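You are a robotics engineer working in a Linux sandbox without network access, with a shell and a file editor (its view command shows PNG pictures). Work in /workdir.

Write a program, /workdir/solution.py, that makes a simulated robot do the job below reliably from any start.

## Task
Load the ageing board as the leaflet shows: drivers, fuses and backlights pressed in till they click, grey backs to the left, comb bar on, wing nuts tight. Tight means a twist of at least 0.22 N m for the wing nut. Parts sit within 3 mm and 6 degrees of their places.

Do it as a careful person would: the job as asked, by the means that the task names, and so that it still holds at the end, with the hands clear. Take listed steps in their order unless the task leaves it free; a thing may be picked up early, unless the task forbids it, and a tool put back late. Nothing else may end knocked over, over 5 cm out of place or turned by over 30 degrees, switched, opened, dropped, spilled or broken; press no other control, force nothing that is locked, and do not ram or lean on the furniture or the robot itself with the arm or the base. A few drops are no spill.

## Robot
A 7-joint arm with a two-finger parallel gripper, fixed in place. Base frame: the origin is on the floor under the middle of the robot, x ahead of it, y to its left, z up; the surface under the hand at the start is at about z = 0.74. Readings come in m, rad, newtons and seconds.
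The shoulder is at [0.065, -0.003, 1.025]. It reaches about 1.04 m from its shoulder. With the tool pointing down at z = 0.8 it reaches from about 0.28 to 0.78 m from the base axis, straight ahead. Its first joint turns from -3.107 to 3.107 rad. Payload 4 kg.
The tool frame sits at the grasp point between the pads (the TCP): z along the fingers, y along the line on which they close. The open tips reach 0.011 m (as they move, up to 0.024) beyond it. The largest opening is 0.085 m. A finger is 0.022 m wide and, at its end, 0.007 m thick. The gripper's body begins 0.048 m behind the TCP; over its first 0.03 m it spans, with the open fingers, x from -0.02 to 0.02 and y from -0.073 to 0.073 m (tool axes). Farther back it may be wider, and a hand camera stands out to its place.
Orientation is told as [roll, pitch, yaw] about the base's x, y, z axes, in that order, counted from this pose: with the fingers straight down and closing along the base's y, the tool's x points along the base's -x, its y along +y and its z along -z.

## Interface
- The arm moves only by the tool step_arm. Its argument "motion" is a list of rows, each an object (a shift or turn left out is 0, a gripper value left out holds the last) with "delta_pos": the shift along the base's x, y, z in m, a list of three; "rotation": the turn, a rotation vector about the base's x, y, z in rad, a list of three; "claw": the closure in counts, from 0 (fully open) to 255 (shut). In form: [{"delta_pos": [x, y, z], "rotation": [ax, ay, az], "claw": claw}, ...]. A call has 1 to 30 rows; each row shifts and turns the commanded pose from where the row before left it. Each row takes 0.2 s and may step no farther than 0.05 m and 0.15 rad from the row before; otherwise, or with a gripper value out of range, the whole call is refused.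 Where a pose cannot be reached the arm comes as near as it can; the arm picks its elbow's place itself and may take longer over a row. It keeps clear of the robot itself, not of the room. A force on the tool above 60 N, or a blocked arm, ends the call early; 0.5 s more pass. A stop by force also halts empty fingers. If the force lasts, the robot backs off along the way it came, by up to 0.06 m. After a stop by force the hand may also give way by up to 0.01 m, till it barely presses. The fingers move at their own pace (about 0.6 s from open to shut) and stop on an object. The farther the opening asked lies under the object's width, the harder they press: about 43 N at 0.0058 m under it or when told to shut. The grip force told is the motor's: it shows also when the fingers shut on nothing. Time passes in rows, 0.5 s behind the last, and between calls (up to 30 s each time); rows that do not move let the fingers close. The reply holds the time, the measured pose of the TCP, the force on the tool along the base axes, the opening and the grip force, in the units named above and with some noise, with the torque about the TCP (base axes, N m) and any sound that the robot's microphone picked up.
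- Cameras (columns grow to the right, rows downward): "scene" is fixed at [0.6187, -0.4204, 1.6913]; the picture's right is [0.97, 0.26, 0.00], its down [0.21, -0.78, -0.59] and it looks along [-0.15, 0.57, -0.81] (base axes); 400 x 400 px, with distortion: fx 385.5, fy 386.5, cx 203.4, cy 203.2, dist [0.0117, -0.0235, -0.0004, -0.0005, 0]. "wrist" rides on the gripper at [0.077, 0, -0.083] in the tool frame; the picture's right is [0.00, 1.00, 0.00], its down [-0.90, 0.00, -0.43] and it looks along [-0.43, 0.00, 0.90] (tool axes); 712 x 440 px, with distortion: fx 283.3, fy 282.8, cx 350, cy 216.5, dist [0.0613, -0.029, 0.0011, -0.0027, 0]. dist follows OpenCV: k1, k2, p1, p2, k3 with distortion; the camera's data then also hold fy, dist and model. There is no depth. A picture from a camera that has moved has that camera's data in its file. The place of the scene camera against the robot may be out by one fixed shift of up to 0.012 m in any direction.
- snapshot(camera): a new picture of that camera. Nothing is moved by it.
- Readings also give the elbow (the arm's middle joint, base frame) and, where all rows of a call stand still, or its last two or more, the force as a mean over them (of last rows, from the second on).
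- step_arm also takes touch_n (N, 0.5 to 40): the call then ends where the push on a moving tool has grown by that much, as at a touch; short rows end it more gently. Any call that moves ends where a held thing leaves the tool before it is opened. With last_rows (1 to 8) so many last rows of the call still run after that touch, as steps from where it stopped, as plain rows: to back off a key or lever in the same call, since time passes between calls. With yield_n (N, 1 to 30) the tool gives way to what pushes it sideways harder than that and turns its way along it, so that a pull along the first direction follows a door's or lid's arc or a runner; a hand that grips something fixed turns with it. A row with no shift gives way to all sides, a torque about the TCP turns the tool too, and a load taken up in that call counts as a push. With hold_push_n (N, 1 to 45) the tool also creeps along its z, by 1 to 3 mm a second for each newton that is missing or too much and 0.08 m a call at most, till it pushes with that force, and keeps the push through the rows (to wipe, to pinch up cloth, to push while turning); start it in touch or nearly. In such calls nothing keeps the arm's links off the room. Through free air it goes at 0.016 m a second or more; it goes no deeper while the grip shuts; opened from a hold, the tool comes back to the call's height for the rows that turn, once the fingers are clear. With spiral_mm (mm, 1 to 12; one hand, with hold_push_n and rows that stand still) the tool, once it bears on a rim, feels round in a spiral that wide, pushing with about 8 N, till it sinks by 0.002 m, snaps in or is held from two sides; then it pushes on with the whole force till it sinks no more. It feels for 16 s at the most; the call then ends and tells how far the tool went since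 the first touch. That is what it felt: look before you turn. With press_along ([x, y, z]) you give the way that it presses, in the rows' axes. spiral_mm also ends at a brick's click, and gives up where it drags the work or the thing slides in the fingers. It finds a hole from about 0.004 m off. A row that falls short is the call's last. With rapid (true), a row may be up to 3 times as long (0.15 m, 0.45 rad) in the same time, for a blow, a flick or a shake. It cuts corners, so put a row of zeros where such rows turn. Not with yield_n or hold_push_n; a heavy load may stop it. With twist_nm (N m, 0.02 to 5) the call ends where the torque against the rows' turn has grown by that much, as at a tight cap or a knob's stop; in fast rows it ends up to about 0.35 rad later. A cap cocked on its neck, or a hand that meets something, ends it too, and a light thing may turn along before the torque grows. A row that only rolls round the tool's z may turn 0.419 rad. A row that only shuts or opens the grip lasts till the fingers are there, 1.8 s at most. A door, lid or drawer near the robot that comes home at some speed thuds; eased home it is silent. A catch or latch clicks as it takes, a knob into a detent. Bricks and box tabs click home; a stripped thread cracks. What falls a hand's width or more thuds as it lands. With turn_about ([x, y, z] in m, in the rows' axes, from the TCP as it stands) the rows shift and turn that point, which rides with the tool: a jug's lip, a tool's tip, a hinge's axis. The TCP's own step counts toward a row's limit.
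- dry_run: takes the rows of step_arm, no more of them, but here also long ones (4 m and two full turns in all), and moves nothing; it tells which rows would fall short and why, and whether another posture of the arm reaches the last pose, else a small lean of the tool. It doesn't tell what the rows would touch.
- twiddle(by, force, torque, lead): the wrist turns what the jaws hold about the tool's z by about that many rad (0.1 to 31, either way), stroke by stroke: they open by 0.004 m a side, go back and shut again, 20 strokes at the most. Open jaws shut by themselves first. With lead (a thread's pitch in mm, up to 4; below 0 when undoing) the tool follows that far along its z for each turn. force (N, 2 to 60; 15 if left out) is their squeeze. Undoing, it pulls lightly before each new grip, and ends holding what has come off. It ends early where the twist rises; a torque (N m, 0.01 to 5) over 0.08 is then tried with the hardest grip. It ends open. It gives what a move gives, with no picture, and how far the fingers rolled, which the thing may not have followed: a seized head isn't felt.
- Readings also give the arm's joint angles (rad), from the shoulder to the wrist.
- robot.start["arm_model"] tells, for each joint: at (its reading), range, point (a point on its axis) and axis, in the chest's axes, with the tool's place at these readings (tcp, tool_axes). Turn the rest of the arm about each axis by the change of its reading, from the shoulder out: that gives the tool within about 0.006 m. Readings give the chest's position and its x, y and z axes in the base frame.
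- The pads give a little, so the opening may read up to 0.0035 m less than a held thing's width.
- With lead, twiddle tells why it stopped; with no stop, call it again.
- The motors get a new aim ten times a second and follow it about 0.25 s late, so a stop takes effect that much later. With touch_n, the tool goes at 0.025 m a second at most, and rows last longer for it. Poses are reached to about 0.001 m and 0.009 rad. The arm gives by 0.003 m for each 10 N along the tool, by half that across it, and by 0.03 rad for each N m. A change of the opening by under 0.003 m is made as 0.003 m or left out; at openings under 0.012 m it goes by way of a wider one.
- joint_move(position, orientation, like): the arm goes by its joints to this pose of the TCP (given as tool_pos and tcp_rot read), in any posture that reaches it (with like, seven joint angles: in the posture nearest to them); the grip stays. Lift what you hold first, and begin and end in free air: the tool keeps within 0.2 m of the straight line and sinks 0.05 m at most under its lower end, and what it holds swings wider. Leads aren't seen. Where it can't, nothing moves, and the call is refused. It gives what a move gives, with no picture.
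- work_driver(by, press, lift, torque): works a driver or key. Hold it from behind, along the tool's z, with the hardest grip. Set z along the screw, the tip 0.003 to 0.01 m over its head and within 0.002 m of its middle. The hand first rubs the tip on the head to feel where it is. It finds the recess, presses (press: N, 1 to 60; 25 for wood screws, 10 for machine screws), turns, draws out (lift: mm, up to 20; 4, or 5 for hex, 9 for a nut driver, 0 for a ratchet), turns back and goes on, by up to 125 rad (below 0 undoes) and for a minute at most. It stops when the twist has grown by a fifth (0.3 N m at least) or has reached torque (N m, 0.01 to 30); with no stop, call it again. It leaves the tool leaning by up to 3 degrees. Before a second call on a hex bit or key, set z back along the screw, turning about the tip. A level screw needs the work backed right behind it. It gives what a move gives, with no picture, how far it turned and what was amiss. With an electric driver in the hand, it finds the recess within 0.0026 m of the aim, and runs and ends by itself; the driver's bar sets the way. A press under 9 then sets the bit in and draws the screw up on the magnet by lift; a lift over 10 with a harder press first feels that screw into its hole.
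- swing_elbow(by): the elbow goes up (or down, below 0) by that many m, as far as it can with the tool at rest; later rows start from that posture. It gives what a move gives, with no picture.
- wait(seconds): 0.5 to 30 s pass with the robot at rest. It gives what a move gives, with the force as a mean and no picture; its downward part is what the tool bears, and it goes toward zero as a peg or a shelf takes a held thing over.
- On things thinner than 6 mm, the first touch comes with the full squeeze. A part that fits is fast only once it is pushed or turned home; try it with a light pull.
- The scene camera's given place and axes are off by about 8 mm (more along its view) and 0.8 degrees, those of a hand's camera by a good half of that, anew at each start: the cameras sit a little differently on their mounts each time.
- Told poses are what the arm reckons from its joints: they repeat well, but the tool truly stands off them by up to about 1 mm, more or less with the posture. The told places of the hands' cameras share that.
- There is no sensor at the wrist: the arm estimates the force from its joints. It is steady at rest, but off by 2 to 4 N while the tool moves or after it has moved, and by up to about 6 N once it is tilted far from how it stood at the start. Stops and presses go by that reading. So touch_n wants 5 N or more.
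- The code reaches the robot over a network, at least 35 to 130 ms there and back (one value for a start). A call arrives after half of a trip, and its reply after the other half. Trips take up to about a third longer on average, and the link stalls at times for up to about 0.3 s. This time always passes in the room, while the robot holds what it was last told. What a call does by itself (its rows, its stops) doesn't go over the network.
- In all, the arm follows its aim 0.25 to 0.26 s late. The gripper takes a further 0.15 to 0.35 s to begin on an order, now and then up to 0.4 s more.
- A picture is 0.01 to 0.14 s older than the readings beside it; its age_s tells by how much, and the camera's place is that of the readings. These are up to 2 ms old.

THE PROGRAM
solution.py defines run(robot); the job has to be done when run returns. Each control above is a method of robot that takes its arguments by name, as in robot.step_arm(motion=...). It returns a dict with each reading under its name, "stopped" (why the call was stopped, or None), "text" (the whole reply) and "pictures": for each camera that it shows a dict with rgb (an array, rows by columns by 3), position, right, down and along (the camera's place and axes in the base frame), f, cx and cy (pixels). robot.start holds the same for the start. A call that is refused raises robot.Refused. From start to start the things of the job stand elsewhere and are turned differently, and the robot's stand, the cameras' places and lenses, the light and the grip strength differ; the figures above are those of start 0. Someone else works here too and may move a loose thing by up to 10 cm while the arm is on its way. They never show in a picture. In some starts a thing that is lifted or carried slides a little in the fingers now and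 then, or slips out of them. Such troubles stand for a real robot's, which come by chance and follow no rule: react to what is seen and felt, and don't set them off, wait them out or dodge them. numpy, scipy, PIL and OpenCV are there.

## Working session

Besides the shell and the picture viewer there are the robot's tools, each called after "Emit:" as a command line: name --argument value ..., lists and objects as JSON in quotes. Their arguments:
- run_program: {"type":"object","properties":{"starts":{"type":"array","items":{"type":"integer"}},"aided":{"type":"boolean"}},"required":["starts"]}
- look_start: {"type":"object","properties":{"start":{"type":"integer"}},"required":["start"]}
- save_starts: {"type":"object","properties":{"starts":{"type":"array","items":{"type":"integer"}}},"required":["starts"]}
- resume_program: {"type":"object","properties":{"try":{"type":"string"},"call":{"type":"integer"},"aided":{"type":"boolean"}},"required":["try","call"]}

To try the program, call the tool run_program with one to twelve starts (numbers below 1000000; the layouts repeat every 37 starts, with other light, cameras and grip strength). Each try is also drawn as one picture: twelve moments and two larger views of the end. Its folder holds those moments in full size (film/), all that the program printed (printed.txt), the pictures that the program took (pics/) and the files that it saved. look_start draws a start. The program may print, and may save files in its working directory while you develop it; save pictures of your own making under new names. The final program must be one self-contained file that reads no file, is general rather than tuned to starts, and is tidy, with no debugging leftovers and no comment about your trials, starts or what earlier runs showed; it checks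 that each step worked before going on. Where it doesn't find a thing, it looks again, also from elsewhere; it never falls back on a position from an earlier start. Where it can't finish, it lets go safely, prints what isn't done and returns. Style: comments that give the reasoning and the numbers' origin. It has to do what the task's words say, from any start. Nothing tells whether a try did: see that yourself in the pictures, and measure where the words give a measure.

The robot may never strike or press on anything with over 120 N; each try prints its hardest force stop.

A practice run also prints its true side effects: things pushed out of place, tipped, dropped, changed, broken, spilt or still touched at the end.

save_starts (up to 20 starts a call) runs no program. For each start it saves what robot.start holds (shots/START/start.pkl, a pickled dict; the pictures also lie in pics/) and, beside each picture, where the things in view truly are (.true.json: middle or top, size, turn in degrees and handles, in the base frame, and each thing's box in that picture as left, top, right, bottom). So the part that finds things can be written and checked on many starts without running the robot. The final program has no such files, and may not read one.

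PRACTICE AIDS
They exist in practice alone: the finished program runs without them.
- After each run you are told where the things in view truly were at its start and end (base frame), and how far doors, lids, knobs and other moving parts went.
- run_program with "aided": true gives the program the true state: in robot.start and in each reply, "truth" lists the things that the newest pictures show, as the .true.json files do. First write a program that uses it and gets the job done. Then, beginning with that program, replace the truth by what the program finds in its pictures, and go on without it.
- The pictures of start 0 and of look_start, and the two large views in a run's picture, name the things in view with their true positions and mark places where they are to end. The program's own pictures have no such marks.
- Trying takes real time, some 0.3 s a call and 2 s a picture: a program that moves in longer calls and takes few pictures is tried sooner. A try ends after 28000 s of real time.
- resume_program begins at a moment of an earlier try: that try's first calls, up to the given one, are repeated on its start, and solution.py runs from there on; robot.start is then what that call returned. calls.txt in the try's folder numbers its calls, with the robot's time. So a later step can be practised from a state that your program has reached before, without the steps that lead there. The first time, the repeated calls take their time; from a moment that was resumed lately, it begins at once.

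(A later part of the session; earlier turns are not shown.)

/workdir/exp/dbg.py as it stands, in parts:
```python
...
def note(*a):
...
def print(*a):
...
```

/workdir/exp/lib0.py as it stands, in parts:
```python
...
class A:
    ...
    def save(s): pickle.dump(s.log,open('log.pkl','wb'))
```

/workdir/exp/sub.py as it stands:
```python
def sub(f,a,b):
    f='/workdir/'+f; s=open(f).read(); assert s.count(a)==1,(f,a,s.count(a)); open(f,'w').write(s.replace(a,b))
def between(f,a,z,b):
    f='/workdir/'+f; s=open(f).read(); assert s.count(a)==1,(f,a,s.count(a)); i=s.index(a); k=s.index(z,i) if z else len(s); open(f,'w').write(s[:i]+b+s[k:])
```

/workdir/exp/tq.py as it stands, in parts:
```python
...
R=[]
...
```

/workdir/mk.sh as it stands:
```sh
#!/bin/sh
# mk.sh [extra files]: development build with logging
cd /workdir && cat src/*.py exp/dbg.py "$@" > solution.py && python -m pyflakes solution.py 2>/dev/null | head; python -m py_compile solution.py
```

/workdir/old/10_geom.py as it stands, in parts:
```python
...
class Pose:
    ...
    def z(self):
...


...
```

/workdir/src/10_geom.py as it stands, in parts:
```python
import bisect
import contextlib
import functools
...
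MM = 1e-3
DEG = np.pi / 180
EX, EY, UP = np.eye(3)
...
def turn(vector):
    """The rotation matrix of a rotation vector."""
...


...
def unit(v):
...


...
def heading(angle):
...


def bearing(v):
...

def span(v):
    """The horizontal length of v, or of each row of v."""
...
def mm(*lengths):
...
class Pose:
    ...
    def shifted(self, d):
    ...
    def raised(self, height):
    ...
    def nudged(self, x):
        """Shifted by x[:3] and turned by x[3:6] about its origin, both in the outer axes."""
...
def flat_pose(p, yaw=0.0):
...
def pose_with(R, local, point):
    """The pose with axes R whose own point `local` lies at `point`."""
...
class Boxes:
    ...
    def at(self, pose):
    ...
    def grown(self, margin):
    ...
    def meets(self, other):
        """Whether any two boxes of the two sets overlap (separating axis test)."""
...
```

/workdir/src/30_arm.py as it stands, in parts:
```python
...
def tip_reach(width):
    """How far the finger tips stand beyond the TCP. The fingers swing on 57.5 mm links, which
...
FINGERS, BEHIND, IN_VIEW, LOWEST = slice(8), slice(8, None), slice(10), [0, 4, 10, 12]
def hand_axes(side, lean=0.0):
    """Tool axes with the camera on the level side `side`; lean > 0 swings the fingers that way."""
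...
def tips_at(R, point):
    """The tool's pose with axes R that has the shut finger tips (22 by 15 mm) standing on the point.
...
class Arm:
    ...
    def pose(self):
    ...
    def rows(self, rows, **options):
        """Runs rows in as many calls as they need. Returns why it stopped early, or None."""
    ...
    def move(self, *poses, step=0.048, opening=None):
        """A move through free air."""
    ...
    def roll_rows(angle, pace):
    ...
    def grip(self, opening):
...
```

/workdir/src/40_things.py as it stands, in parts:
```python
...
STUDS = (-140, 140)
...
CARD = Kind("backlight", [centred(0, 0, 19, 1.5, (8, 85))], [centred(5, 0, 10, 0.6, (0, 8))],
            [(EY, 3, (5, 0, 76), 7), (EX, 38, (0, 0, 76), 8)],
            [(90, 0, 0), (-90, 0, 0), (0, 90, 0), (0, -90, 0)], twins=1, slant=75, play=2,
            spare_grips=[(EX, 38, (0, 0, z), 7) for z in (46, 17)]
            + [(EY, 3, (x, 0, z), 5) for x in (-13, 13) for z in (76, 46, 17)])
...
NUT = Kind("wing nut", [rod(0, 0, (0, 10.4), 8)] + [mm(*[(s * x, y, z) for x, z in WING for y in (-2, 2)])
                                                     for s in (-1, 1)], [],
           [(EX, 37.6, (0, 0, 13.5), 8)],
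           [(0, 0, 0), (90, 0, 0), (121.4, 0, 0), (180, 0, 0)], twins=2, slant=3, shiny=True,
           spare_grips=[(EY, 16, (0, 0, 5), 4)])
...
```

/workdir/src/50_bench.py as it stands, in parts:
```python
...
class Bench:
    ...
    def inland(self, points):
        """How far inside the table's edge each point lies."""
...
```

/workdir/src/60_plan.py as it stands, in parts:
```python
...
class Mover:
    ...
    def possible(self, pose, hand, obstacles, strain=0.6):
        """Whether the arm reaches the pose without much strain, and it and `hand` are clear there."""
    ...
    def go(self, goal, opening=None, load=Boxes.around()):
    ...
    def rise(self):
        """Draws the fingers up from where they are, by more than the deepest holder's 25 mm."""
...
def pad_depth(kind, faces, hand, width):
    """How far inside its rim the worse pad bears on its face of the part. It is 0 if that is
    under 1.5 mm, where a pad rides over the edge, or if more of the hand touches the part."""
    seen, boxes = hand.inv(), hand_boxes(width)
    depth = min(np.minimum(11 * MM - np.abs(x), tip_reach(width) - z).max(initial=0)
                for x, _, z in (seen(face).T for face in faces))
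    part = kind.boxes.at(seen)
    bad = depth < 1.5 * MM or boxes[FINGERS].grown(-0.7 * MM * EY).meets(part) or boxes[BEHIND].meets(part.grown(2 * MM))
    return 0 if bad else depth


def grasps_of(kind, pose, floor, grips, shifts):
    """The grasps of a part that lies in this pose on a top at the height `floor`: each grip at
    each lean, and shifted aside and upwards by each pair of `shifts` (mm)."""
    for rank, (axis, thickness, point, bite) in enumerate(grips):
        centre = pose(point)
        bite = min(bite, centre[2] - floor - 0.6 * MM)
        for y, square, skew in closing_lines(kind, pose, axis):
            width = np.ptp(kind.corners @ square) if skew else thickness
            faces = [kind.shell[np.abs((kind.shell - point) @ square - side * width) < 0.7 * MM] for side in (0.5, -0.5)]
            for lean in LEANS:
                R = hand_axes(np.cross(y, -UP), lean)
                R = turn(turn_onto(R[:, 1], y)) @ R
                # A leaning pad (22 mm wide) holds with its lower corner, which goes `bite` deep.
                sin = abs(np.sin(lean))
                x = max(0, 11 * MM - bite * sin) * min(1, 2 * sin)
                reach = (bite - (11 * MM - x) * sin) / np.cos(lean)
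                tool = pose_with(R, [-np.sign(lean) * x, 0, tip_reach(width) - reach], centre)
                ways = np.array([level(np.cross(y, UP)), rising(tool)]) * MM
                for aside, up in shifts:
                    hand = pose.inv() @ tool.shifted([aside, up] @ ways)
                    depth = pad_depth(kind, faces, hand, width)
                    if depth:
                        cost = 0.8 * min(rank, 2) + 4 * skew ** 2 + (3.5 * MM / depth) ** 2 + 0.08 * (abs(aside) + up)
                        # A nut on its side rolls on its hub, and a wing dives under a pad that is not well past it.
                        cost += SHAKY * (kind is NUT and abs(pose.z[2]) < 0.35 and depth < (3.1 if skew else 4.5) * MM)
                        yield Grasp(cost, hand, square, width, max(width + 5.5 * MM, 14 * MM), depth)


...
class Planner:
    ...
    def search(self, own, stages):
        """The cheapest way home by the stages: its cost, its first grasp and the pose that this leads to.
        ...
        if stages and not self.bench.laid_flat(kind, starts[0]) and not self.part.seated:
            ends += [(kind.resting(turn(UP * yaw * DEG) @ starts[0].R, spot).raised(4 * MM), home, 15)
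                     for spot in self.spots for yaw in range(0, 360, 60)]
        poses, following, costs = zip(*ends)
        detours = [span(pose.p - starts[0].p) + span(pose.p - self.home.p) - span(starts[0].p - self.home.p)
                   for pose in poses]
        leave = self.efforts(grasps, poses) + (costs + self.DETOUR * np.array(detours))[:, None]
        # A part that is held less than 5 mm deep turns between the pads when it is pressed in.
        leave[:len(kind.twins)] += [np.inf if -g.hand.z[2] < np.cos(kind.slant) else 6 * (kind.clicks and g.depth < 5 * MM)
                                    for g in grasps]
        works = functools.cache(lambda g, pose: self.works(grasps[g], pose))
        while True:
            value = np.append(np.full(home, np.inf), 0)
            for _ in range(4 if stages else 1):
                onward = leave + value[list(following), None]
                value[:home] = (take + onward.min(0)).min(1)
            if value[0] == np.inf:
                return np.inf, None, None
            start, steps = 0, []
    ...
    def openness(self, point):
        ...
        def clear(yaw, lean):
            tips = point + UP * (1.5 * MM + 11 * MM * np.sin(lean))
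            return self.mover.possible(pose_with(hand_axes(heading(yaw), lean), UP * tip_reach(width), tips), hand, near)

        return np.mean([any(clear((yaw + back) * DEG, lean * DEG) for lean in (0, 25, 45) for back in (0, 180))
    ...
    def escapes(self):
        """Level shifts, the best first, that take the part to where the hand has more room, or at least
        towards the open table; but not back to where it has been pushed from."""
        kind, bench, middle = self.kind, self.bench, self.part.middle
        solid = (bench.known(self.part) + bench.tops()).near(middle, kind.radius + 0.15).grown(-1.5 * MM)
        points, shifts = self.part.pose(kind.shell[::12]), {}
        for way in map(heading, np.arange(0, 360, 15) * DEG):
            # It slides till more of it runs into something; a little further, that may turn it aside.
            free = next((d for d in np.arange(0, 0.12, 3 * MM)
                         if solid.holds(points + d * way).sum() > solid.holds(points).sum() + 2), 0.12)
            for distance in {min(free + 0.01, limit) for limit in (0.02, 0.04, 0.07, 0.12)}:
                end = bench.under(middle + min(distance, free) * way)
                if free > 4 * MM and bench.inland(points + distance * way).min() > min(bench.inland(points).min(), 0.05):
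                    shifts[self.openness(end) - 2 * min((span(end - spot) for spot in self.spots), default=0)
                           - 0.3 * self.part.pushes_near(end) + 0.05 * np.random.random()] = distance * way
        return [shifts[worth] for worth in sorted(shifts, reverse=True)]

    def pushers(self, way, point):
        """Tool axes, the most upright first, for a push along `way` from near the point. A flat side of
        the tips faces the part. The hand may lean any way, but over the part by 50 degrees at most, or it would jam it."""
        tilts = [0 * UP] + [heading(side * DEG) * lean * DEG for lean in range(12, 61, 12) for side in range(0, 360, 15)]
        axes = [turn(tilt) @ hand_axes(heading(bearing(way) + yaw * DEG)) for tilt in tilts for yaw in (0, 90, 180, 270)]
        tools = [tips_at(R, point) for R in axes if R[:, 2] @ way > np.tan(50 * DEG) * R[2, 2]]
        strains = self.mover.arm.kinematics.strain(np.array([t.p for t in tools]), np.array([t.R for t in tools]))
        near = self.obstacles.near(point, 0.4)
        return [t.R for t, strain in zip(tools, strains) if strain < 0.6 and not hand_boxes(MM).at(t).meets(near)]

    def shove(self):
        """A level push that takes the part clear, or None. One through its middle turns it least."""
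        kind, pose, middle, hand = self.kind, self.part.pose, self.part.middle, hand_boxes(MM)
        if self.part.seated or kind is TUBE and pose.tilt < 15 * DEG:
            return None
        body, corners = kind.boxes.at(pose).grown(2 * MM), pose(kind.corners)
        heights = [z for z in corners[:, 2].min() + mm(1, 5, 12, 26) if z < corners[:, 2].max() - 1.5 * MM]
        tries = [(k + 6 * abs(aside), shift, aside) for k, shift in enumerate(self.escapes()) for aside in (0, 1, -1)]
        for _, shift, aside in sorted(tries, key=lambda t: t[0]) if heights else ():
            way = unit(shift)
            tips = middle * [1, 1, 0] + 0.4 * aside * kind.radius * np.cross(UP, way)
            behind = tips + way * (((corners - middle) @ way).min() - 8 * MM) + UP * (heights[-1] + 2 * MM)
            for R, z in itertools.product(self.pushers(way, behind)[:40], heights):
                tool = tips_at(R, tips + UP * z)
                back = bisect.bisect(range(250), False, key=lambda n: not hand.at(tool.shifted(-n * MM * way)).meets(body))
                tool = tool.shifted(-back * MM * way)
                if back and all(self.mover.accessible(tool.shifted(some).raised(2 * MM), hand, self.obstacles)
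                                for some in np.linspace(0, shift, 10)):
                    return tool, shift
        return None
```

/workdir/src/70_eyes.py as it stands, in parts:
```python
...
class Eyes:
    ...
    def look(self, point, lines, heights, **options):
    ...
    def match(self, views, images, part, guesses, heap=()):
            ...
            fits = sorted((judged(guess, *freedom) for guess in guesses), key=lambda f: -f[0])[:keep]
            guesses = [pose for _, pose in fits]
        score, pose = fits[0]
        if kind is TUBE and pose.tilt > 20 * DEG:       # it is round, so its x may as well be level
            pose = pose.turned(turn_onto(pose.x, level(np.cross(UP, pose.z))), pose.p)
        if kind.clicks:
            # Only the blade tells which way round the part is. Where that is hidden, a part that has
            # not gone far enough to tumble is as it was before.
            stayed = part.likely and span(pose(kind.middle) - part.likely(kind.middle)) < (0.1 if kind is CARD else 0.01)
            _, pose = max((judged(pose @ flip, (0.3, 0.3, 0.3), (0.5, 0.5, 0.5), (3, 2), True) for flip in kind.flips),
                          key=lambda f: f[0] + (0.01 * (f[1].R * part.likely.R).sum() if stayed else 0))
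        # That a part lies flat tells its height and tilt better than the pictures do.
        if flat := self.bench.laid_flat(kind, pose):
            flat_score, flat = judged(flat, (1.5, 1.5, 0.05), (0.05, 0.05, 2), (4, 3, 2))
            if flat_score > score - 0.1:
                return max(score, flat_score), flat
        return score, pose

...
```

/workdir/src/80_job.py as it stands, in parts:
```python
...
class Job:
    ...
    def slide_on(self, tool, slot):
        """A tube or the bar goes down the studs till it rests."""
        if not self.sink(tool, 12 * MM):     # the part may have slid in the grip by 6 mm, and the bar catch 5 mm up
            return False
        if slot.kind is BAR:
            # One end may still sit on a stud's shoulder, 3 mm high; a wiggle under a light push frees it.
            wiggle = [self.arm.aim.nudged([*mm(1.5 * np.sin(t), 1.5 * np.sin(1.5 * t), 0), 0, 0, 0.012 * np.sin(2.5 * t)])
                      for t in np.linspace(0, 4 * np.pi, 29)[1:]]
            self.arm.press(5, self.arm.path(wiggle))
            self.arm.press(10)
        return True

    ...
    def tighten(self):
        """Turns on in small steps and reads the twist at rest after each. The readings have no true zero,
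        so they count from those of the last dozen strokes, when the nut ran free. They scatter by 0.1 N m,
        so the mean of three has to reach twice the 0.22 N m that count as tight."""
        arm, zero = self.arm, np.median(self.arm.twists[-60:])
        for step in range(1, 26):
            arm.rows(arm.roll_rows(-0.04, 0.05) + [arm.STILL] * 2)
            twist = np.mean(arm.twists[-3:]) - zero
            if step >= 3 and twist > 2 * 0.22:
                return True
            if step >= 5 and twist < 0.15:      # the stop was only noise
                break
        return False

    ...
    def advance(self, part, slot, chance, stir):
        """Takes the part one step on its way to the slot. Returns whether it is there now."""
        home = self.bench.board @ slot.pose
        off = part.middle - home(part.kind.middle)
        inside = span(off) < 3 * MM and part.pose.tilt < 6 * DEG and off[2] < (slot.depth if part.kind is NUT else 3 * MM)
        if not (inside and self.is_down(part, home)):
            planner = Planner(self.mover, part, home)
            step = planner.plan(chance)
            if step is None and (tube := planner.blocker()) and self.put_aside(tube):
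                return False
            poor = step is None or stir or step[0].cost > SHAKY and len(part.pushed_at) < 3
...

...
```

```bash
cd /workdir && cat > /tmp/e.py <<'EOF'
exec(open('/workdir/exp/sub.py').read())
P='src/60_plan.py'
sub(P,'''    bad = depth < 1.5 * MM or boxes[FINGERS].grown(-0.7 * MM * EY).meets(part) or boxes[BEHIND].meets(part.grown(2 * MM))
    return 0 if bad else depth
''','''    bad = (depth < 1.5 * MM or boxes[FINGERS].grown(-0.7 * MM * EY).meets(part)
           or boxes[BEHIND].meets(part.grown(2 * MM)))
    return 0 if bad else depth
''')
sub(P,'''            faces = [kind.shell[np.abs((kind.shell - point) @ square - side * width) < 0.7 * MM] for side in (0.5, -0.5)]
''','''            across = (kind.shell - point) @ square
            faces = [kind.shell[np.abs(across - side * width / 2) < 0.7 * MM] for side in (1, -1)]
''')
sub(P,'''        leave[:len(kind.twins)] += [np.inf if -g.hand.z[2] < np.cos(kind.slant) else 6 * (kind.clicks and g.depth < 5 * MM)
                                    for g in grasps]
''','''        leave[:len(kind.twins)] += [np.inf if -g.hand.z[2] < np.cos(kind.slant)
                                    else 6 * (kind.clicks and g.depth < 5 * MM) for g in grasps]
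''')
sub(P,'''            return self.mover.possible(pose_with(hand_axes(heading(yaw), lean), UP * tip_reach(width), tips), hand, near)
''','''            tool = pose_with(hand_axes(heading(yaw), lean), UP * tip_reach(width), tips)
            return self.mover.possible(tool, hand, near)
''')
sub(P,'''        points, shifts = self.part.pose(kind.shell[::12]), {}
''','''        points, shifts = self.part.pose(kind.shell[::12]), {}
        brink = min(bench.inland(points).min(), 0.05)       # it comes no nearer to the table's edge than this
''')
sub(P,'''.min() > min(bench.inland(points).min(), 0.05):''','''.min() > brink:''')
between(P,'''        """Tool axes, the most upright first, for a push''','''        tools = [tips_at(R, point) for R in axes''','''        """Tool axes, the most upright first, for a push along `way` from near the point. A flat side of
        the tips faces the part. The hand may lean any way, but over the part by 50 degrees at most, or
        it would jam it."""
        tilts = [heading(side * DEG) * lean * DEG for lean in range(12, 61, 12) for side in range(0, 360, 15)]
        upright = [hand_axes(heading(bearing(way) + yaw * DEG)) for yaw in (0, 90, 180, 270)]
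        axes = upright + [turn(tilt) @ R for tilt in tilts for R in upright]
''')
sub(P,'''                back = bisect.bisect(range(250), False, key=lambda n: not hand.at(tool.shifted(-n * MM * way)).meets(body))
''','''                back = bisect.bisect(range(250), False,
                                     key=lambda n: not hand.at(tool.shifted(-n * MM * way)).meets(body))
''')
sub('src/70_eyes.py','''            stayed = part.likely and span(pose(kind.middle) - part.likely(kind.middle)) < (0.1 if kind is CARD else 0.01)
''','''            near = 0.1 if kind is CARD else 0.01
            stayed = part.likely and span(pose(kind.middle) - part.likely(kind.middle)) < near
''')
J='src/80_job.py'
sub(J,'''            wiggle = [self.arm.aim.nudged([*mm(1.5 * np.sin(t), 1.5 * np.sin(1.5 * t), 0), 0, 0, 0.012 * np.sin(2.5 * t)])
                      for t in np.linspace(0, 4 * np.pi, 29)[1:]]
''','''            sizes, rates = np.array([[1.5 * MM, 1.5 * MM, 0, 0, 0, 0.012], [1, 1.5, 0, 0, 0, 2.5]])
            wiggle = [self.arm.aim.nudged(sizes * np.sin(rates * t)) for t in np.linspace(0, 4 * np.pi, 29)[1:]]
''')
sub(J,'''        off = part.middle - home(part.kind.middle)
        inside = span(off) < 3 * MM and part.pose.tilt < 6 * DEG and off[2] < (slot.depth if part.kind is NUT else 3 * MM)
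''','''        off, slack = part.middle - home(part.kind.middle), slot.depth if part.kind is NUT else 3 * MM
        inside = span(off) < 3 * MM and part.pose.tilt < 6 * DEG and off[2] < slack
''')
sub('src/10_geom.py','import bisect\n','''"""Loads the ageing board in the leaflet's order: three drivers, three fuses and nine backlights are
pressed in till they click, two spacer tubes and the comb bar go over the studs, and two wing nuts
are screwed down tight.

Everything is found with the hand camera, by fitting models of known size to the edges in its
pictures (View, Model, Bench, Eyes). Each part is looked at again just before it is taken, once more
in the hand, and after it is let go. Planner chooses the grasps, Mover the ways, and Job checks each
step by touch, sound and sight; after a trouble it frees the hand, finds the part again and starts
afresh. Lengths are in m and angles in rad, unless they are marked as mm or degrees.
"""

import bisect
''')
EOF
python /tmp/e.py; awk 'length>120{print FILENAME":"FNR": "$0}' src/*.py; ls runs | tail -30; ls runs/036_start148 runs/036_start148/pics | head -30
```

```text
032_start121
032_start125
032_start127
032_start129
032_start132
033_start120
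033_start124
033_start125
033_start129
034_start123
034_start124
034_start126
034_start128
034_start130
034_start131
034_start134
035_start117
035_start126
036_start148
036_start149
036_start150
036_start151
036_start152
036_start153
036_start154
036_start155
036_start156
036_start157
036_start158
036_start159
runs/036_start148:
calls.txt
film
film.png
log.pkl
log.txt
pics
printed.txt
solution.py

runs/036_start148/pics:
000_scene.json
000_scene.png
000_wrist.json
000_wrist.png
004_wrist.json
004_wrist.png
008_wrist.json
008_wrist.png
011_wrist.json
011_wrist.png
014_wrist.json
014_wrist.png
016_wrist.json
016_wrist.png
019_wrist.json
019_wrist.png
021_wrist.json
021_wrist.png
024_wrist.json
```

```bash
cd /workdir && python - <<'EOF'
from PIL import Image
import glob
fs=sorted(glob.glob('runs/036_start148/pics/*_wrist.png'))[1:13]
W=Image.new('RGB',(712*3//2*1+0,440*4//2))
for k,f in enumerate(fs):
    W.paste(Image.open(f).resize((356,220)),(356*(k%3),220*(k//3)))
W.save('v/a.png'); print([f[-13:-10] for f in fs])
EOF
df -h /workdir | tail -1; nproc
```

```text
['004', '008', '011', '014', '016', '019', '021', '024', '026', '029', '036', '038']
/dev/vda        252G  3.0G   79G   4% /
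2
```

View /workdir/v/a.png

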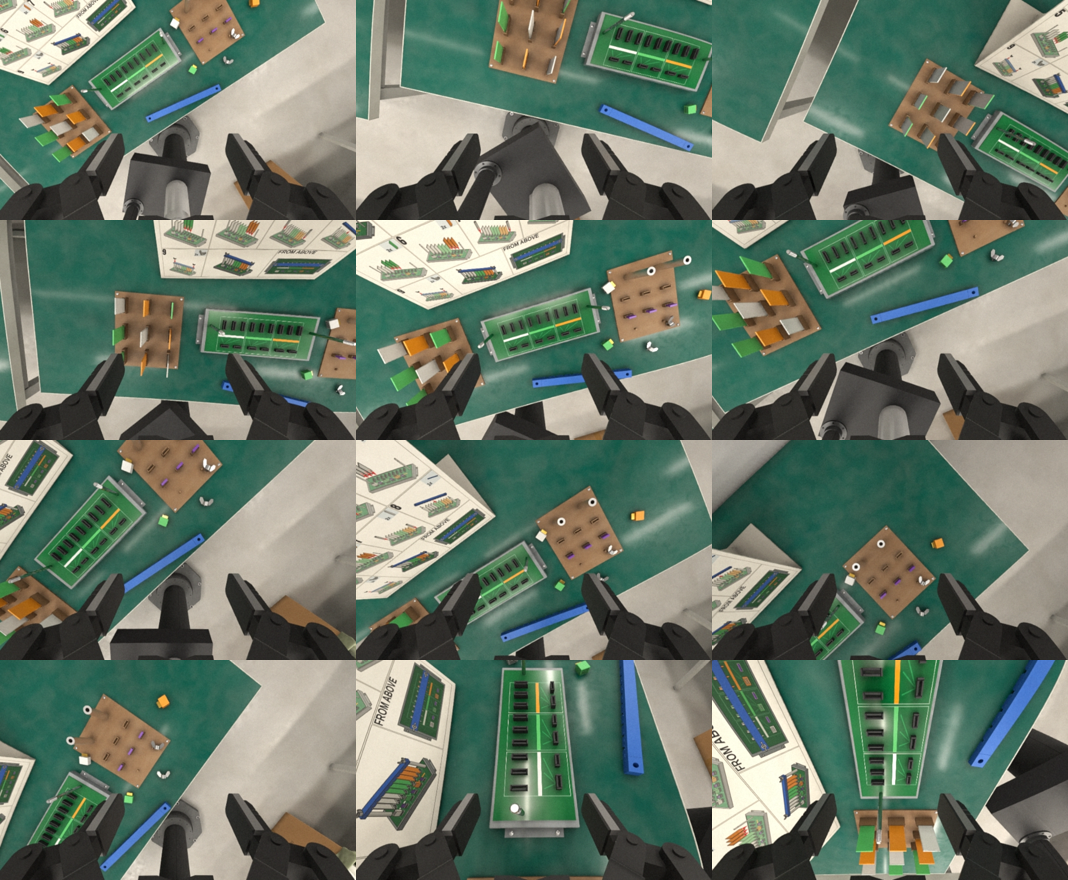

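```bash
cd /workdir && cat > exp/check.py <<'EOF'


# ---- harness: after the job, close pictures and breakaway torque of the nuts
_work=Job.work
def _w(self):
    _work(self)
    b,arm=self.bench,self.arm
    note('== CHECK')
    for x in (-0.12,0,0.12):
        for up in (0.08,0.2):
            pt=b.leaflet([x,up*0.5,0.005+up*0.866])
            self.eyes.look(pt,[unit([-0.43,0,0.9])],[0.12,0.15,0.18,0.22],sides=[(bearing(b.leaflet.y)-bearing(pt))/DEG],leans=(75,65,55,45,35))
    for side in (-90,0,90):
        self.eyes.look(b.board.p+UP*0.04,self.eyes.AHEAD,[0.16,0.2,0.24],sides=[(bearing(b.board.y)-bearing(b.board.p))/DEG+side],leans=(55,45,35))
    for nut in [p for p in b.parts if p.kind is NUT]:
        home=min((b.board@flat_pose(mm(x,18,96)) for x in STUDS),key=lambda h:span(h.p-nut.pose.p))
        tool=nut.last_tool
        self.mover.go(tool.raised(0.025),48*MM); arm.move(tool,step=0.015)
        for _ in range(12): arm.rows([arm.STILL]*2)
        zero=np.mean(arm.twists[-12:]); arm.grip(0); out=[]
        for _ in range(24):
            arm.rows(arm.roll_rows(0.025,0.05)+[arm.STILL]*2)
            for _ in range(3): arm.rows([arm.STILL]*2)
            out.append(np.mean(arm.twists[-4:])-zero)
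        note('BREAK',np.array(out))
        arm.grip(48*MM); self.mover.rise()
Job.work=_w
_rd=Job.run_down
def _r(self,nut,home):
    _rd(self,nut,home); nut.last_tool=self.arm.aim
Job.run_down=_r
EOF
./mk.sh exp/check.py
```

```text
(no output)
```

Emit:
run_program --starts '[160]'

```text
start 160: the program ran to its end; ended at 2068 s after 1158 calls; force stops 0; side effects: none; picture: runs/037_start160/film.png
truly, at the start (base frame, m): blue comb bar middle [0.44, 0.244, 0.747], turned 117.0 degrees; silver spacer tube middle [0.79, 0.203, 0.785], turned -45.0 degrees; silver spacer tube middle [0.846, 0.146, 0.785], turned -45.0 degrees; white plug-in backlight middle [0.317, 0.559, 0.786], turned -45.0 degrees; white plug-in backlight middle [0.326, 0.657, 0.786], turned -45.0 degrees; white plug-in backlight middle [0.312, 0.459, 0.786], turned -45.0 degrees; green plug-in backlight middle [0.22, 0.551, 0.786], turned -45.0 degrees; green plug-in backlight middle [0.418, 0.565, 0.786], turned -45.0 degrees; green plug-in backlight middle [0.271, 0.605, 0.786], turned -45.0 degrees; orange plug-in backlight middle [0.372, 0.611, 0.786], turned -45.0 degrees; orange plug-in backlight middle [0.365, 0.512, 0.786], turned -45.0 degrees; orange plug-in backlight middle [0.266, 0.505, 0.786], turned -45.0 degrees; green driver block middle [0.868, -0.003, 0.747], turned 174.0 degrees; orange driver block middle [0.656, -0.037, 0.747], turned 143.0 degrees; white driver block middle [0.598, 0.059, 0.747], turned 80.0 degrees; purple fuse middle [0.703, 0.138, 0.757], turned -45.0 degrees
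truly, at the end (base frame, m): blue comb bar middle [0.572, 0.359, 0.851], turned -45.0 degrees; silver spacer tube middle [0.472, 0.458, 0.803], turned -45.0 degrees; silver spacer tube middle [0.671, 0.26, 0.803], turned -105.0 degrees; white plug-in backlight middle [0.516, 0.414, 0.806], turned -45.0 degrees; white plug-in backlight middle [0.534, 0.395, 0.806], turned -45.0 degrees; white plug-in backlight middle [0.498, 0.433, 0.806], turned -45.0 degrees; green plug-in backlight middle [0.571, 0.359, 0.807], turned -45.0 degrees; green plug-in backlight middle [0.553, 0.377, 0.807], turned -45.0 degrees; green plug-in backlight middle [0.59, 0.341, 0.807], turned -45.0 degrees; orange plug-in backlight middle [0.644, 0.285, 0.806], turned -45.0 degrees; orange plug-in backlight middle [0.608, 0.322, 0.806], turned -45.0 degrees; orange plug-in backlight middle [0.626, 0.303, 0.806], turned -45.0 degrees; green driver block middle [0.52, 0.332, 0.779], turned -45.0 degrees; orange driver block middle [0.575, 0.276, 0.779], turned 135.0 degrees; white driver block middle [0.465, 0.387, 0.779], turned 135.0 degrees; purple fuse middle [0.545, 0.306, 0.775], turned -45.0 degrees
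The board is loaded.
```

```bash
cd /workdir && grep -A1 -E "BREAK|PRINT" runs/037_start160/log.txt | grep -v "^    #\|^--" | cut -c1-250; sed -n '/== CHECK/,$p' runs/037_start160/log.txt | grep picture; python exp/tq.py 037; ls runs/037_start160/pics | tail -4
```

```text
PRINT At the green driver: the driver is not in the fingers as it should be.
PRINT At the green driver: a move was stopped: stopped in row 4: the held thing left the tool; the commanded pose is now the measured one.
PRINT At the green backlight 3: a move was stopped: stopped in row 5: the held thing left the tool; the commanded pose is now the measured one.
PRINT At the left wing nut: a move was stopped: stopped in row 5: the held thing left the tool; the commanded pose is now the measured one.
PRINT At the left wing nut: the wing nut is not in the fingers as it should be.
PRINT At the left wing nut: a move was stopped: stopped in row 6: the held thing left the tool; the commanded pose is now the measured one.
PRINT At the left wing nut: the wing nut is not in the fingers as it should be.
BREAK [ 0.39  0.2   0.13  0.06  0.05 -0.15 -0.12 -0.02 -0.09  0.01 -0.21 -0.13 -0.14 -0.21 -0.04  0.06  0.03 -0.04  0.06 -0.02 -0.12 -0.04  0.01  0.15]
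BREAK [ 0.15  0.02 -0.11 -0.02 -0.1  -0.14 -0.21 -0.28 -0.36 -0.21 -0.17 -0.24 -0.22 -0.11 -0.16 -0.23 -0.1  -0.05 -0.17 -0.16 -0.1  -0.18 -0.1  -0.26]
PRINT The board is loaded.
END cpu 157
    #906 picture
    #908 picture
    #910 picture
    #912 picture
    #915 picture
    #917 picture
    #925 picture
037_start160 zero 0.15 sd 0.08 running 0.13 net 0.44 n 8 strokes 11 [0.21 0.38 0.55 0.36 0.29 0.67 0.5  0.58]
037_start160 zero 0.15 sd 0.10 running 0.14 net 0.44 n 7 strokes 11 [0.26 0.44 0.3  0.49 0.63 0.5  0.63]
[ 0.15  0.08  0.13  0.44  7.   11.  ] [ 0.15  0.09  0.13  0.44  7.5  11.  ] [ 0.15  0.1   0.14  0.44  8.   11.  ]
982_wrist.json
982_wrist.png
990_wrist.json
990_wrist.png
```

```bash
cd /workdir && cat > exp/tq2.py <<'EOF'
import sys,re,glob,numpy as np
np.set_printoptions(precision=2,suppress=True,linewidth=200)
A=[];E=[];W=[];AC=[]
for pat in sys.argv[1:]:
  for d in sorted(glob.glob('/workdir/runs/%s*'%pat)):
    try: txt=open(d+'/log.txt').read()
    except: continue
    for sec in txt.split('\n== ')[1:]:
        if 'tighten True' not in sec: continue
        L=sec[:sec.index('  tighten True')].split('\n'); T=lambda l:float(re.search(r'Tz=(\S+)',l)[1])
        k=max(i for i,l in enumerate(L) if 'twist_nm' in l)
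        free=np.array([T(l) for l in L[:k] if 'Tz' in l][-60:-6]); z=np.median(free)
        fin=[l for l in L[k+1:] if 'Tz' in l]
        a=np.full(16,np.nan); a[:len(fin)]=[T(l)-z for l in fin][:16]; A.append(a)
        e=np.full(16,np.nan); e[:len(fin)]=[float(re.search(r'er=\[(.*?)\]',l)[1].split()[2]) for l in fin][:16]; E.append(e)
        f=free-free.mean(); AC.append([f.std()]+[np.mean(f[n:]*f[:-n])/f.var() for n in (1,2,3,4,6)])
        print(d[-12:],'sd %.2f'%f.std(),sec.count('tighten False'),re.search(r'stopped in row (\d+)',L[k])[1],a[:len(fin)], 'w',fin[-1].split('w=')[1][:4])
print(np.nanmean(A,0));print(np.nanstd(A,0));print(np.nanmean(E,0));print(np.mean(AC,0))
EOF
python exp/tq2.py '03[2-7]' 2>/dev/null | cut -c1-160; sed -n '/== CHECK/,$p' runs/037_start160/log.txt | grep -B100 -m1 BREAK | cut -c1-150 | awk 'NR%4==0'
```

```text
032_start114 sd 0.08 0 5 [0.22 0.11 0.09 0.23 0.28 0.2  0.08 0.27 0.24 0.4  0.41] w 15.1
032_start114 sd 0.07 2 3 [0.34 0.39 0.25 0.33 0.43 0.6 ] w 15.1
032_start118 sd 0.11 2 4 [0.21 0.16 0.2 ] w 14.8
032_start118 sd 0.08 1 3 [ 0.04 -0.08  0.08  0.09  0.45  0.41] w 15.1
032_start120 sd 0.10 2 4 [0.22 0.64 0.57 0.66] w 16.0
032_start121 sd 0.13 2 9 [0.24 0.29 0.52 0.53] w 15.7
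032_start121 sd 0.11 4 4 [-0.02  0.21  0.35  0.29  0.1   0.35  0.39  0.29  0.38  0.65] w 15.7
032_start127 sd 0.09 0 8 [-0.08  0.2   0.34  0.37  0.22  0.12  0.4   0.5 ] w 15.1
032_start127 sd 0.07 1 4 [-0.04  0.2   0.2  -0.1   0.35  0.26  0.46] w 15.1
032_start132 sd 0.09 2 7 [0.2  0.23 0.24 0.22 0.23 0.28 0.4  0.32 0.59 0.45 0.52] w 15.1
032_start132 sd 0.06 1 6 [0.14 0.29 0.35 0.29 0.39 0.43 0.39 0.4  0.6 ] w 15.1
033_start120 sd 0.11 4 6 [0.03 0.41 0.39 0.48 0.43 0.71 0.8 ] w 15.6
033_start120 sd 0.09 5 4 [0.39 0.3  0.51 0.38 0.68 0.5  0.42 0.6  0.81 0.73] w 16.0
033_start125 sd 0.08 3 8 [0.29 0.3  0.55] w 15.2
033_start125 sd 0.08 3 5 [0.12 0.26 0.21 0.25 0.45 0.53 0.47] w 15.2
033_start129 sd 0.06 0 7 [0.07 0.42 0.36 0.43 0.58] w 15.2
033_start129 sd 0.09 1 4 [0.11 0.18 0.18 0.48 0.3  0.19 0.5  0.67] w 15.2
034_start123 sd 0.07 0 11 [0.26 0.49 0.38 0.42] w 15.2
034_start123 sd 0.07 0 4 [0.03 0.08 0.33 0.49 0.22 0.15 0.59 0.32 0.53] w 15.2
034_start124 sd 0.07 0 7 [0.17 0.41 0.2  0.31 0.28 0.26 0.41 0.33 0.43 0.59] w 15.6
034_start124 sd 0.06 0 4 [0.11 0.26 0.34 0.38 0.3  0.37 0.46 0.54 0.56] w 15.6
034_start126 sd 0.07 0 7 [0.27 0.22 0.48 0.34 0.56] w 15.2
034_start126 sd 0.06 2 4 [0.04 0.28 0.24 0.19 0.44 0.32 0.32] w 15.2
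034_start128 sd 0.09 2 3 [0.27 0.23 0.39 0.33 0.39 0.58] w 15.5
034_start128 sd 0.08 1 5 [0.12 0.1  0.18 0.55 0.57] w 15.2
034_start130 sd 0.08 1 6 [0.42 0.5  0.65] w 15.1
034_start130 sd 0.07 1 5 [0.25 0.42 0.28 0.42] w 15.1
034_start131 sd 0.10 2 6 [0.18 0.21 0.28 0.23 0.12 0.07 0.28 0.37 0.35 0.26 0.33 0.31 0.67] w 15.2
034_start131 sd 0.07 1 6 [0.3  0.41 0.69] w 15.6
034_start134 sd 0.09 4 9 [0.16 0.37 0.45 0.7  0.57 0.47 0.59 0.65 0.73] w 16.0
034_start134 sd 0.08 2 2 [0.18 0.16 0.37 0.42 0.67 0.76] w 15.7
036_start148 sd 0.05 0 6 [0.3  0.31 0.32 0.39 0.42 0.35 0.35 0.51 0.63 0.53] w 15.1
036_start148 sd 0.08 1 4 [0.24 0.4  0.6  0.94] w 16.0
036_start149 sd 0.07 1 8 [0.22 0.31 0.4 ] w 15.2
036_start149 sd 0.06 1 5 [0.27 0.41 0.43] w 15.5
036_start150 sd 0.08 0 7 [0.18 0.23 0.32 0.33] w 14.8
036_start150 sd 0.06 0 5 [0.41 0.3  0.27] w 15.2
036_start151 sd 0.10 2 8 [0.18 0.29 0.51 0.49 0.57] w 15.2
036_start151 sd 0.08 0 4 [0.16 0.18 0.45 0.35 0.27 0.26 0.64 0.67] w 15.2
036_start152 sd 0.05 1 7 [0.19 0.19 0.22 0.25 0.38 0.36 0.13 0.32 0.38 0.23 0.3  0.5  0.46 0.53 0.58] w 15.2
036_start152 sd 0.07 0 5 [0.24 0.53 0.49 0.49] w 15.2
036_start153 sd 0.09 1 7 [0.35 0.41 0.48 0.62 0.63] w 15.3
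036_start153 sd 0.06 1 2 [0.07 0.24 0.29 0.24 0.55 0.59 0.74] w 15.5
036_start154 sd 0.08 0 7 [0.23 0.14 0.06 0.24 0.32 0.48 0.26 0.45] w 15.2
036_start154 sd 0.09 0 3 [0.37 0.28 0.07 0.03 0.21 0.34 0.29 0.47] w 15.2
036_start155 sd 0.04 1 3 [0.22 0.39 0.42 0.45 0.7 ] w 15.7
036_start155 sd 0.06 0 3 [0.21 0.21 0.25 0.28 0.35 0.57 0.42 0.5  0.53 0.43 0.77] w 15.7
036_start156 sd 0.12 5 4 [0.39 0.42 0.6  0.79 0.73] w 16.0
036_start156 sd 0.09 2 5 [0.09 0.09 0.34 0.4  0.39 0.49 0.51 0.61 0.66] w 15.2
036_start157 sd 0.07 1 6 [0.14 0.26 0.39 0.34 0.49 0.44 0.43 0.57 0.64] w 15.2
036_start157 sd 0.10 1 4 [0.06 0.14 0.4  0.43 0.69] w 15.2
036_start158 sd 0.12 2 2 [0.27 0.34 0.48 0.53 0.77 0.82] w 15.7
036_start158 sd 0.07 3 4 [-0.01  0.01  0.35  0.48  0.47  0.56  0.35  0.77  0.6   0.58] w 15.1
036_start159 sd 0.08 0 7 [0.12 0.27 0.23 0.18 0.33 0.27 0.42 0.41 0.28 0.52 0.51 0.43 0.49 0.53 0.62] w 15.6
036_start159 sd 0.07 0 5 [0.27 0.15 0.3  0.43 0.42 0.34 0.56 0.49] w 15.2
037_start160 sd 0.06 0 7 [0.07 0.24 0.41 0.22 0.15 0.53 0.36 0.44] w 15.2
037_start160 sd 0.06 0 4 [0.12 0.3  0.16 0.35 0.49 0.36 0.49] w 15.2
[0.19 0.28 0.35 0.38 0.43 0.41 0.43 0.48 0.53 0.49 0.47 0.41 0.54 0.53 0.6   nan]
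[0.12 0.13 0.15 0.18 0.17 0.18 0.15 0.14 0.15 0.15 0.16 0.08 0.09 0.   0.02  nan]
[0.64 0.8  0.9  0.99 1.01 1.06 1.1  1.16 1.24 1.28 1.23 1.23 1.27 1.4  1.6   nan]
[ 0.08  0.37  0.1  -0.04 -0.06 -0.06]
    #944 2 t=1841 p=[472.1 457.8 885.2] e=[-0.1  0.   0.7] er=[0.1 0.1 0.6] F=[ 0.54 -0.04 -0.92] Tz=0.4 w=15.2 
    #948 2 t=1845 p=[472.  457.8 885.2] e=[-0.2  0.   0.7] er=[0.1 0.1 0.1] F=[ 1.05  0.33 -0.58] Tz=0.5 w=15.2 
    #952 2 t=1849 p=[472.  457.8 885.2] e=[-0.2  0.   0.7] er=[ 0.2 -0.  -0. ] F=[ 0.45  0.36 -0.6 ] Tz=0.27 w=14.8 
    #956 2 t=1853 p=[472.  457.9 885.2] e=[-0.2  0.1  0.7] er=[ 0.2 -0.1 -0.1] F=[ 0.86  0.39 -0.59] Tz=0.2 w=14.8 
    #960 2 t=1857 p=[472.  457.9 885.2] e=[-0.2  0.1  0.7] er=[ 0.2 -0.1 -0.3] F=[ 0.82  0.59 -0.55] Tz=0.14 w=14.8 
    #964 2 t=1861 p=[472.  457.9 885.2] e=[-0.2  0.1  0.7] er=[ 0.2 -0.  -0.3] F=[ 0.89  0.92 -0.39] Tz=0.18 w=14.8 
    #968 2 t=1866 p=[471.9 457.9 885.2] e=[-0.3  0.1  0.7] er=[ 0.2 -0.1 -0.5] F=[ 0.59  1.06 -0.58] Tz=-0.05 w=14.8 
    #972 2 t=1870 p=[471.9 457.9 885.2] e=[-0.3  0.1  0.7] er=[ 0.2 -0.1 -0.4] F=[-0.08  1.03 -0.01] Tz=0.0 w=15.2 
    #976 2 t=1874 p=[471.9 457.9 885.2] e=[-0.3  0.1  0.7] er=[ 0.2 -0.1 -0.5] F=[0.37 1.07 0.34] Tz=0.1 w=15.2 
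    #980 2 t=1878 p=[471.9 457.9 885.2] e=[-0.3  0.1  0.7] er=[ 0.2 -0.1 -0.4] F=[-0.07  0.81 -0.69] Tz=0.02 w=15.2 
    #984 2 t=1882 p=[471.9 457.9 885.2] e=[-0.3  0.1  0.7] er=[ 0.2 -0.  -0.5] F=[-0.79  0.59 -0.16] Tz=0.16 w=15.2 
    #988 2 t=1886 p=[471.9 457.9 885.2] e=[-0.3  0.1  0.7] er=[ 0.2 -0.  -0.4] F=[-1.03  0.21  0.27] Tz=-0.11 w=15.2 
    #992 2 t=1890 p=[471.9 457.9 885.2] e=[-0.3  0.1  0.7] er=[ 0.2  0.  -0.5] F=[-0.39  0.1   0.48] Tz=-0.03 w=15.2 
    #996 2 t=1894 p=[471.9 457.9 885.2] e=[-0.3  0.1  0.7] er=[ 0.2 -0.1 -0.6] F=[-0.63  0.06 -0.34] Tz=-0.03 w=15.6 
    #1000 2 t=1898 p=[471.9 458.  885.2] e=[-0.3  0.2  0.7] er=[ 0.2 -0.1 -0.3] F=[ 0.07 -0.66 -0.42] Tz=-0.09 w=15.6 
    #1004 2 t=1903 p=[471.9 458.  885.2] e=[-0.3  0.2  0.7] er=[ 0.2  0.1 -0.4] F=[-0.04 -1.47 -0.37] Tz=0.05 w=15.6 
    #1008 2 t=1907 p=[471.9 458.  885.2] e=[-0.3  0.2  0.7] er=[ 0.2  0.  -0.5] F=[ 0.43 -1.34 -0.25] Tz=0.15 w=15.6 
    #1012 2 t=1911 p=[471.9 457.9 885.2] e=[-0.3  0.1  0.7] er=[ 0.1  0.1 -0.5] F=[ 0.29 -0.85 -0.14] Tz=0.19 w=15.6 
    #1016 2 t=1915 p=[471.9 458.  885.2] e=[-0.3  0.2  0.7] er=[ 0.1  0.  -0.2] F=[-0.49 -0.25 -0.16] Tz=0.09 w=15.6 
    #1020 2 t=1919 p=[471.9 458.  885.2] e=[-0.3  0.2  0.7] er=[ 0.2  0.1 -0.2] F=[ 0.47  0.07 -0.38] Tz=0.21 w=15.6 
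    #1024 2 t=1923 p=[471.9 458.  885.1] e=[-0.3  0.2  0.6] er=[ 0.2  0.1 -0.3] F=[ 0.49  0.72 -0.58] Tz=0.07 w=16.0 
    #1028 2 t=1927 p=[471.9 458.  885.1] e=[-0.3  0.2  0.6] er=[ 0.2  0.1 -0.4] F=[ 0.75 -0.74 -0.68] Tz=-0.01 w=16.0 
    #1032 2 t=1932 p=[471.9 458.3 885.1] e=[-0.3  0.5  0.6] er=[ 0.1  0.1 -0.2] F=[ 0.38 -0.04 -1.07] Tz=0.09 w=16.0 
    #1036 2 t=1936 p=[471.9 458.2 885.1] e=[-0.3  0.4  0.6] er=[ 0.1  0.1 -0.3] F=[ 1.3  -0.08 -1.21] Tz=0.12 w=16.0 
    #1040 2 t=1940 p=[471.9 458.3 885.1] e=[-0.3  0.5  0.6] er=[ 0.2  0.1 -0.2] F=[ 1.03  0.83 -1.19] Tz=0.25 w=16.0 
```

```bash
cd /workdir && cat > /tmp/e.py <<'EOF'
exec(open('/workdir/exp/sub.py').read())
J='src/80_job.py'
sub(J,'''so the mean of three has to reach twice the 0.22 N m that count as tight."""''','''so the mean of three has to lie nearly three times that over the 0.22 N m that count as tight."""''')
sub(J,'twist > 2 * 0.22:','twist > 0.5:')
EOF
python /tmp/e.py; ls runs/037_start160/pics/*png | tail -7; python - <<'EOF'
from PIL import Image
import glob
fs=sorted(glob.glob('/workdir/runs/037_start160/pics/*_wrist.png'))[-7:]
W=Image.new('RGB',(712*2,440*4))
for k,f in enumerate(fs):
    W.paste(Image.open(f),(712*(k%2),440*(k//2)))
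W.save('/workdir/v/a.png')
EOF
```

```text
runs/037_start160/pics/971_wrist.png
runs/037_start160/pics/973_wrist.png
runs/037_start160/pics/975_wrist.png
runs/037_start160/pics/977_wrist.png
runs/037_start160/pics/980_wrist.png
runs/037_start160/pics/982_wrist.png
runs/037_start160/pics/990_wrist.png
```

View /workdir/v/a.png

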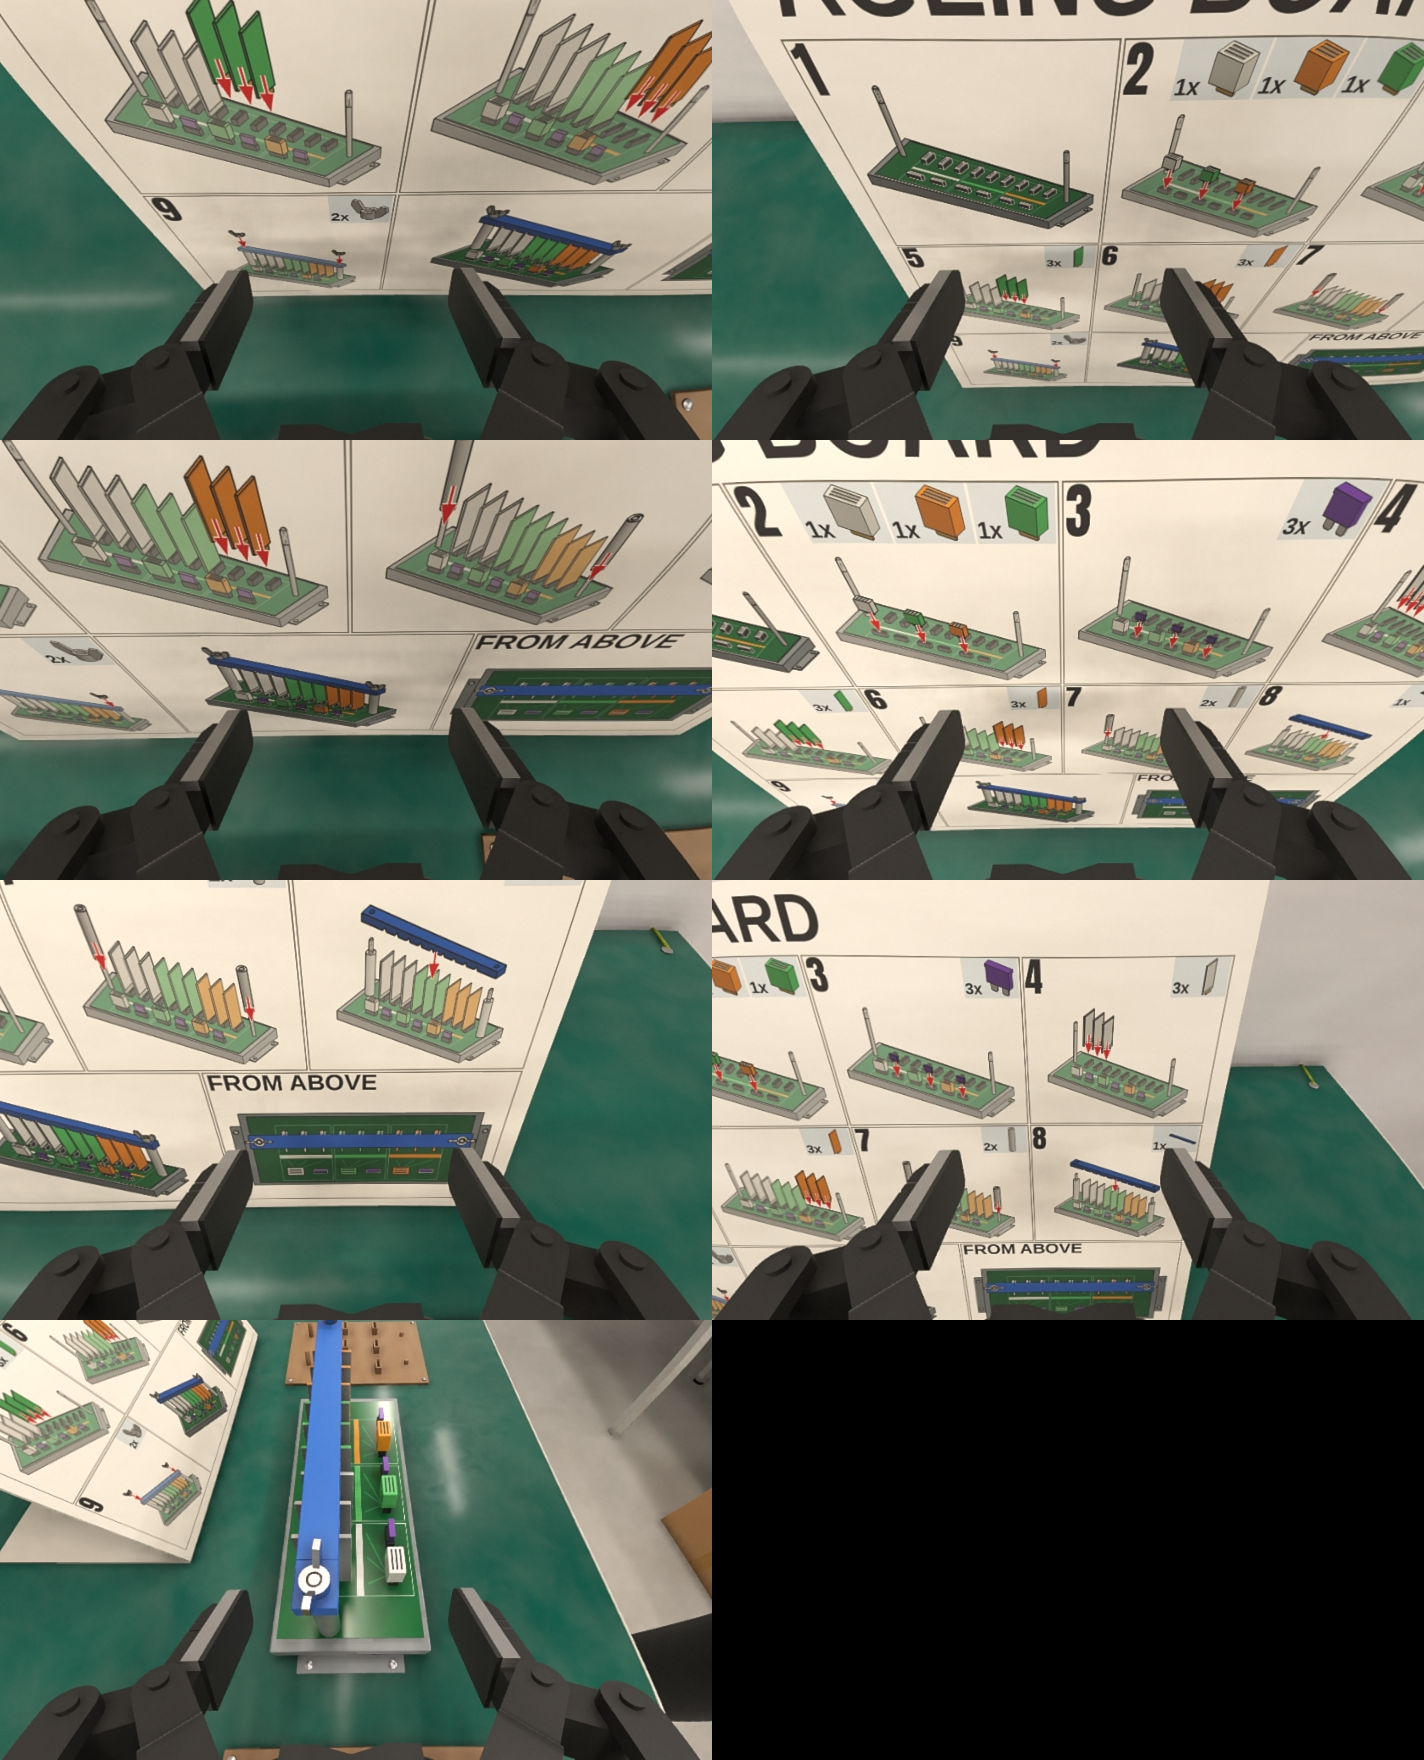

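```bash
cd /workdir; ./mk.sh
```

```text
(no output)
```

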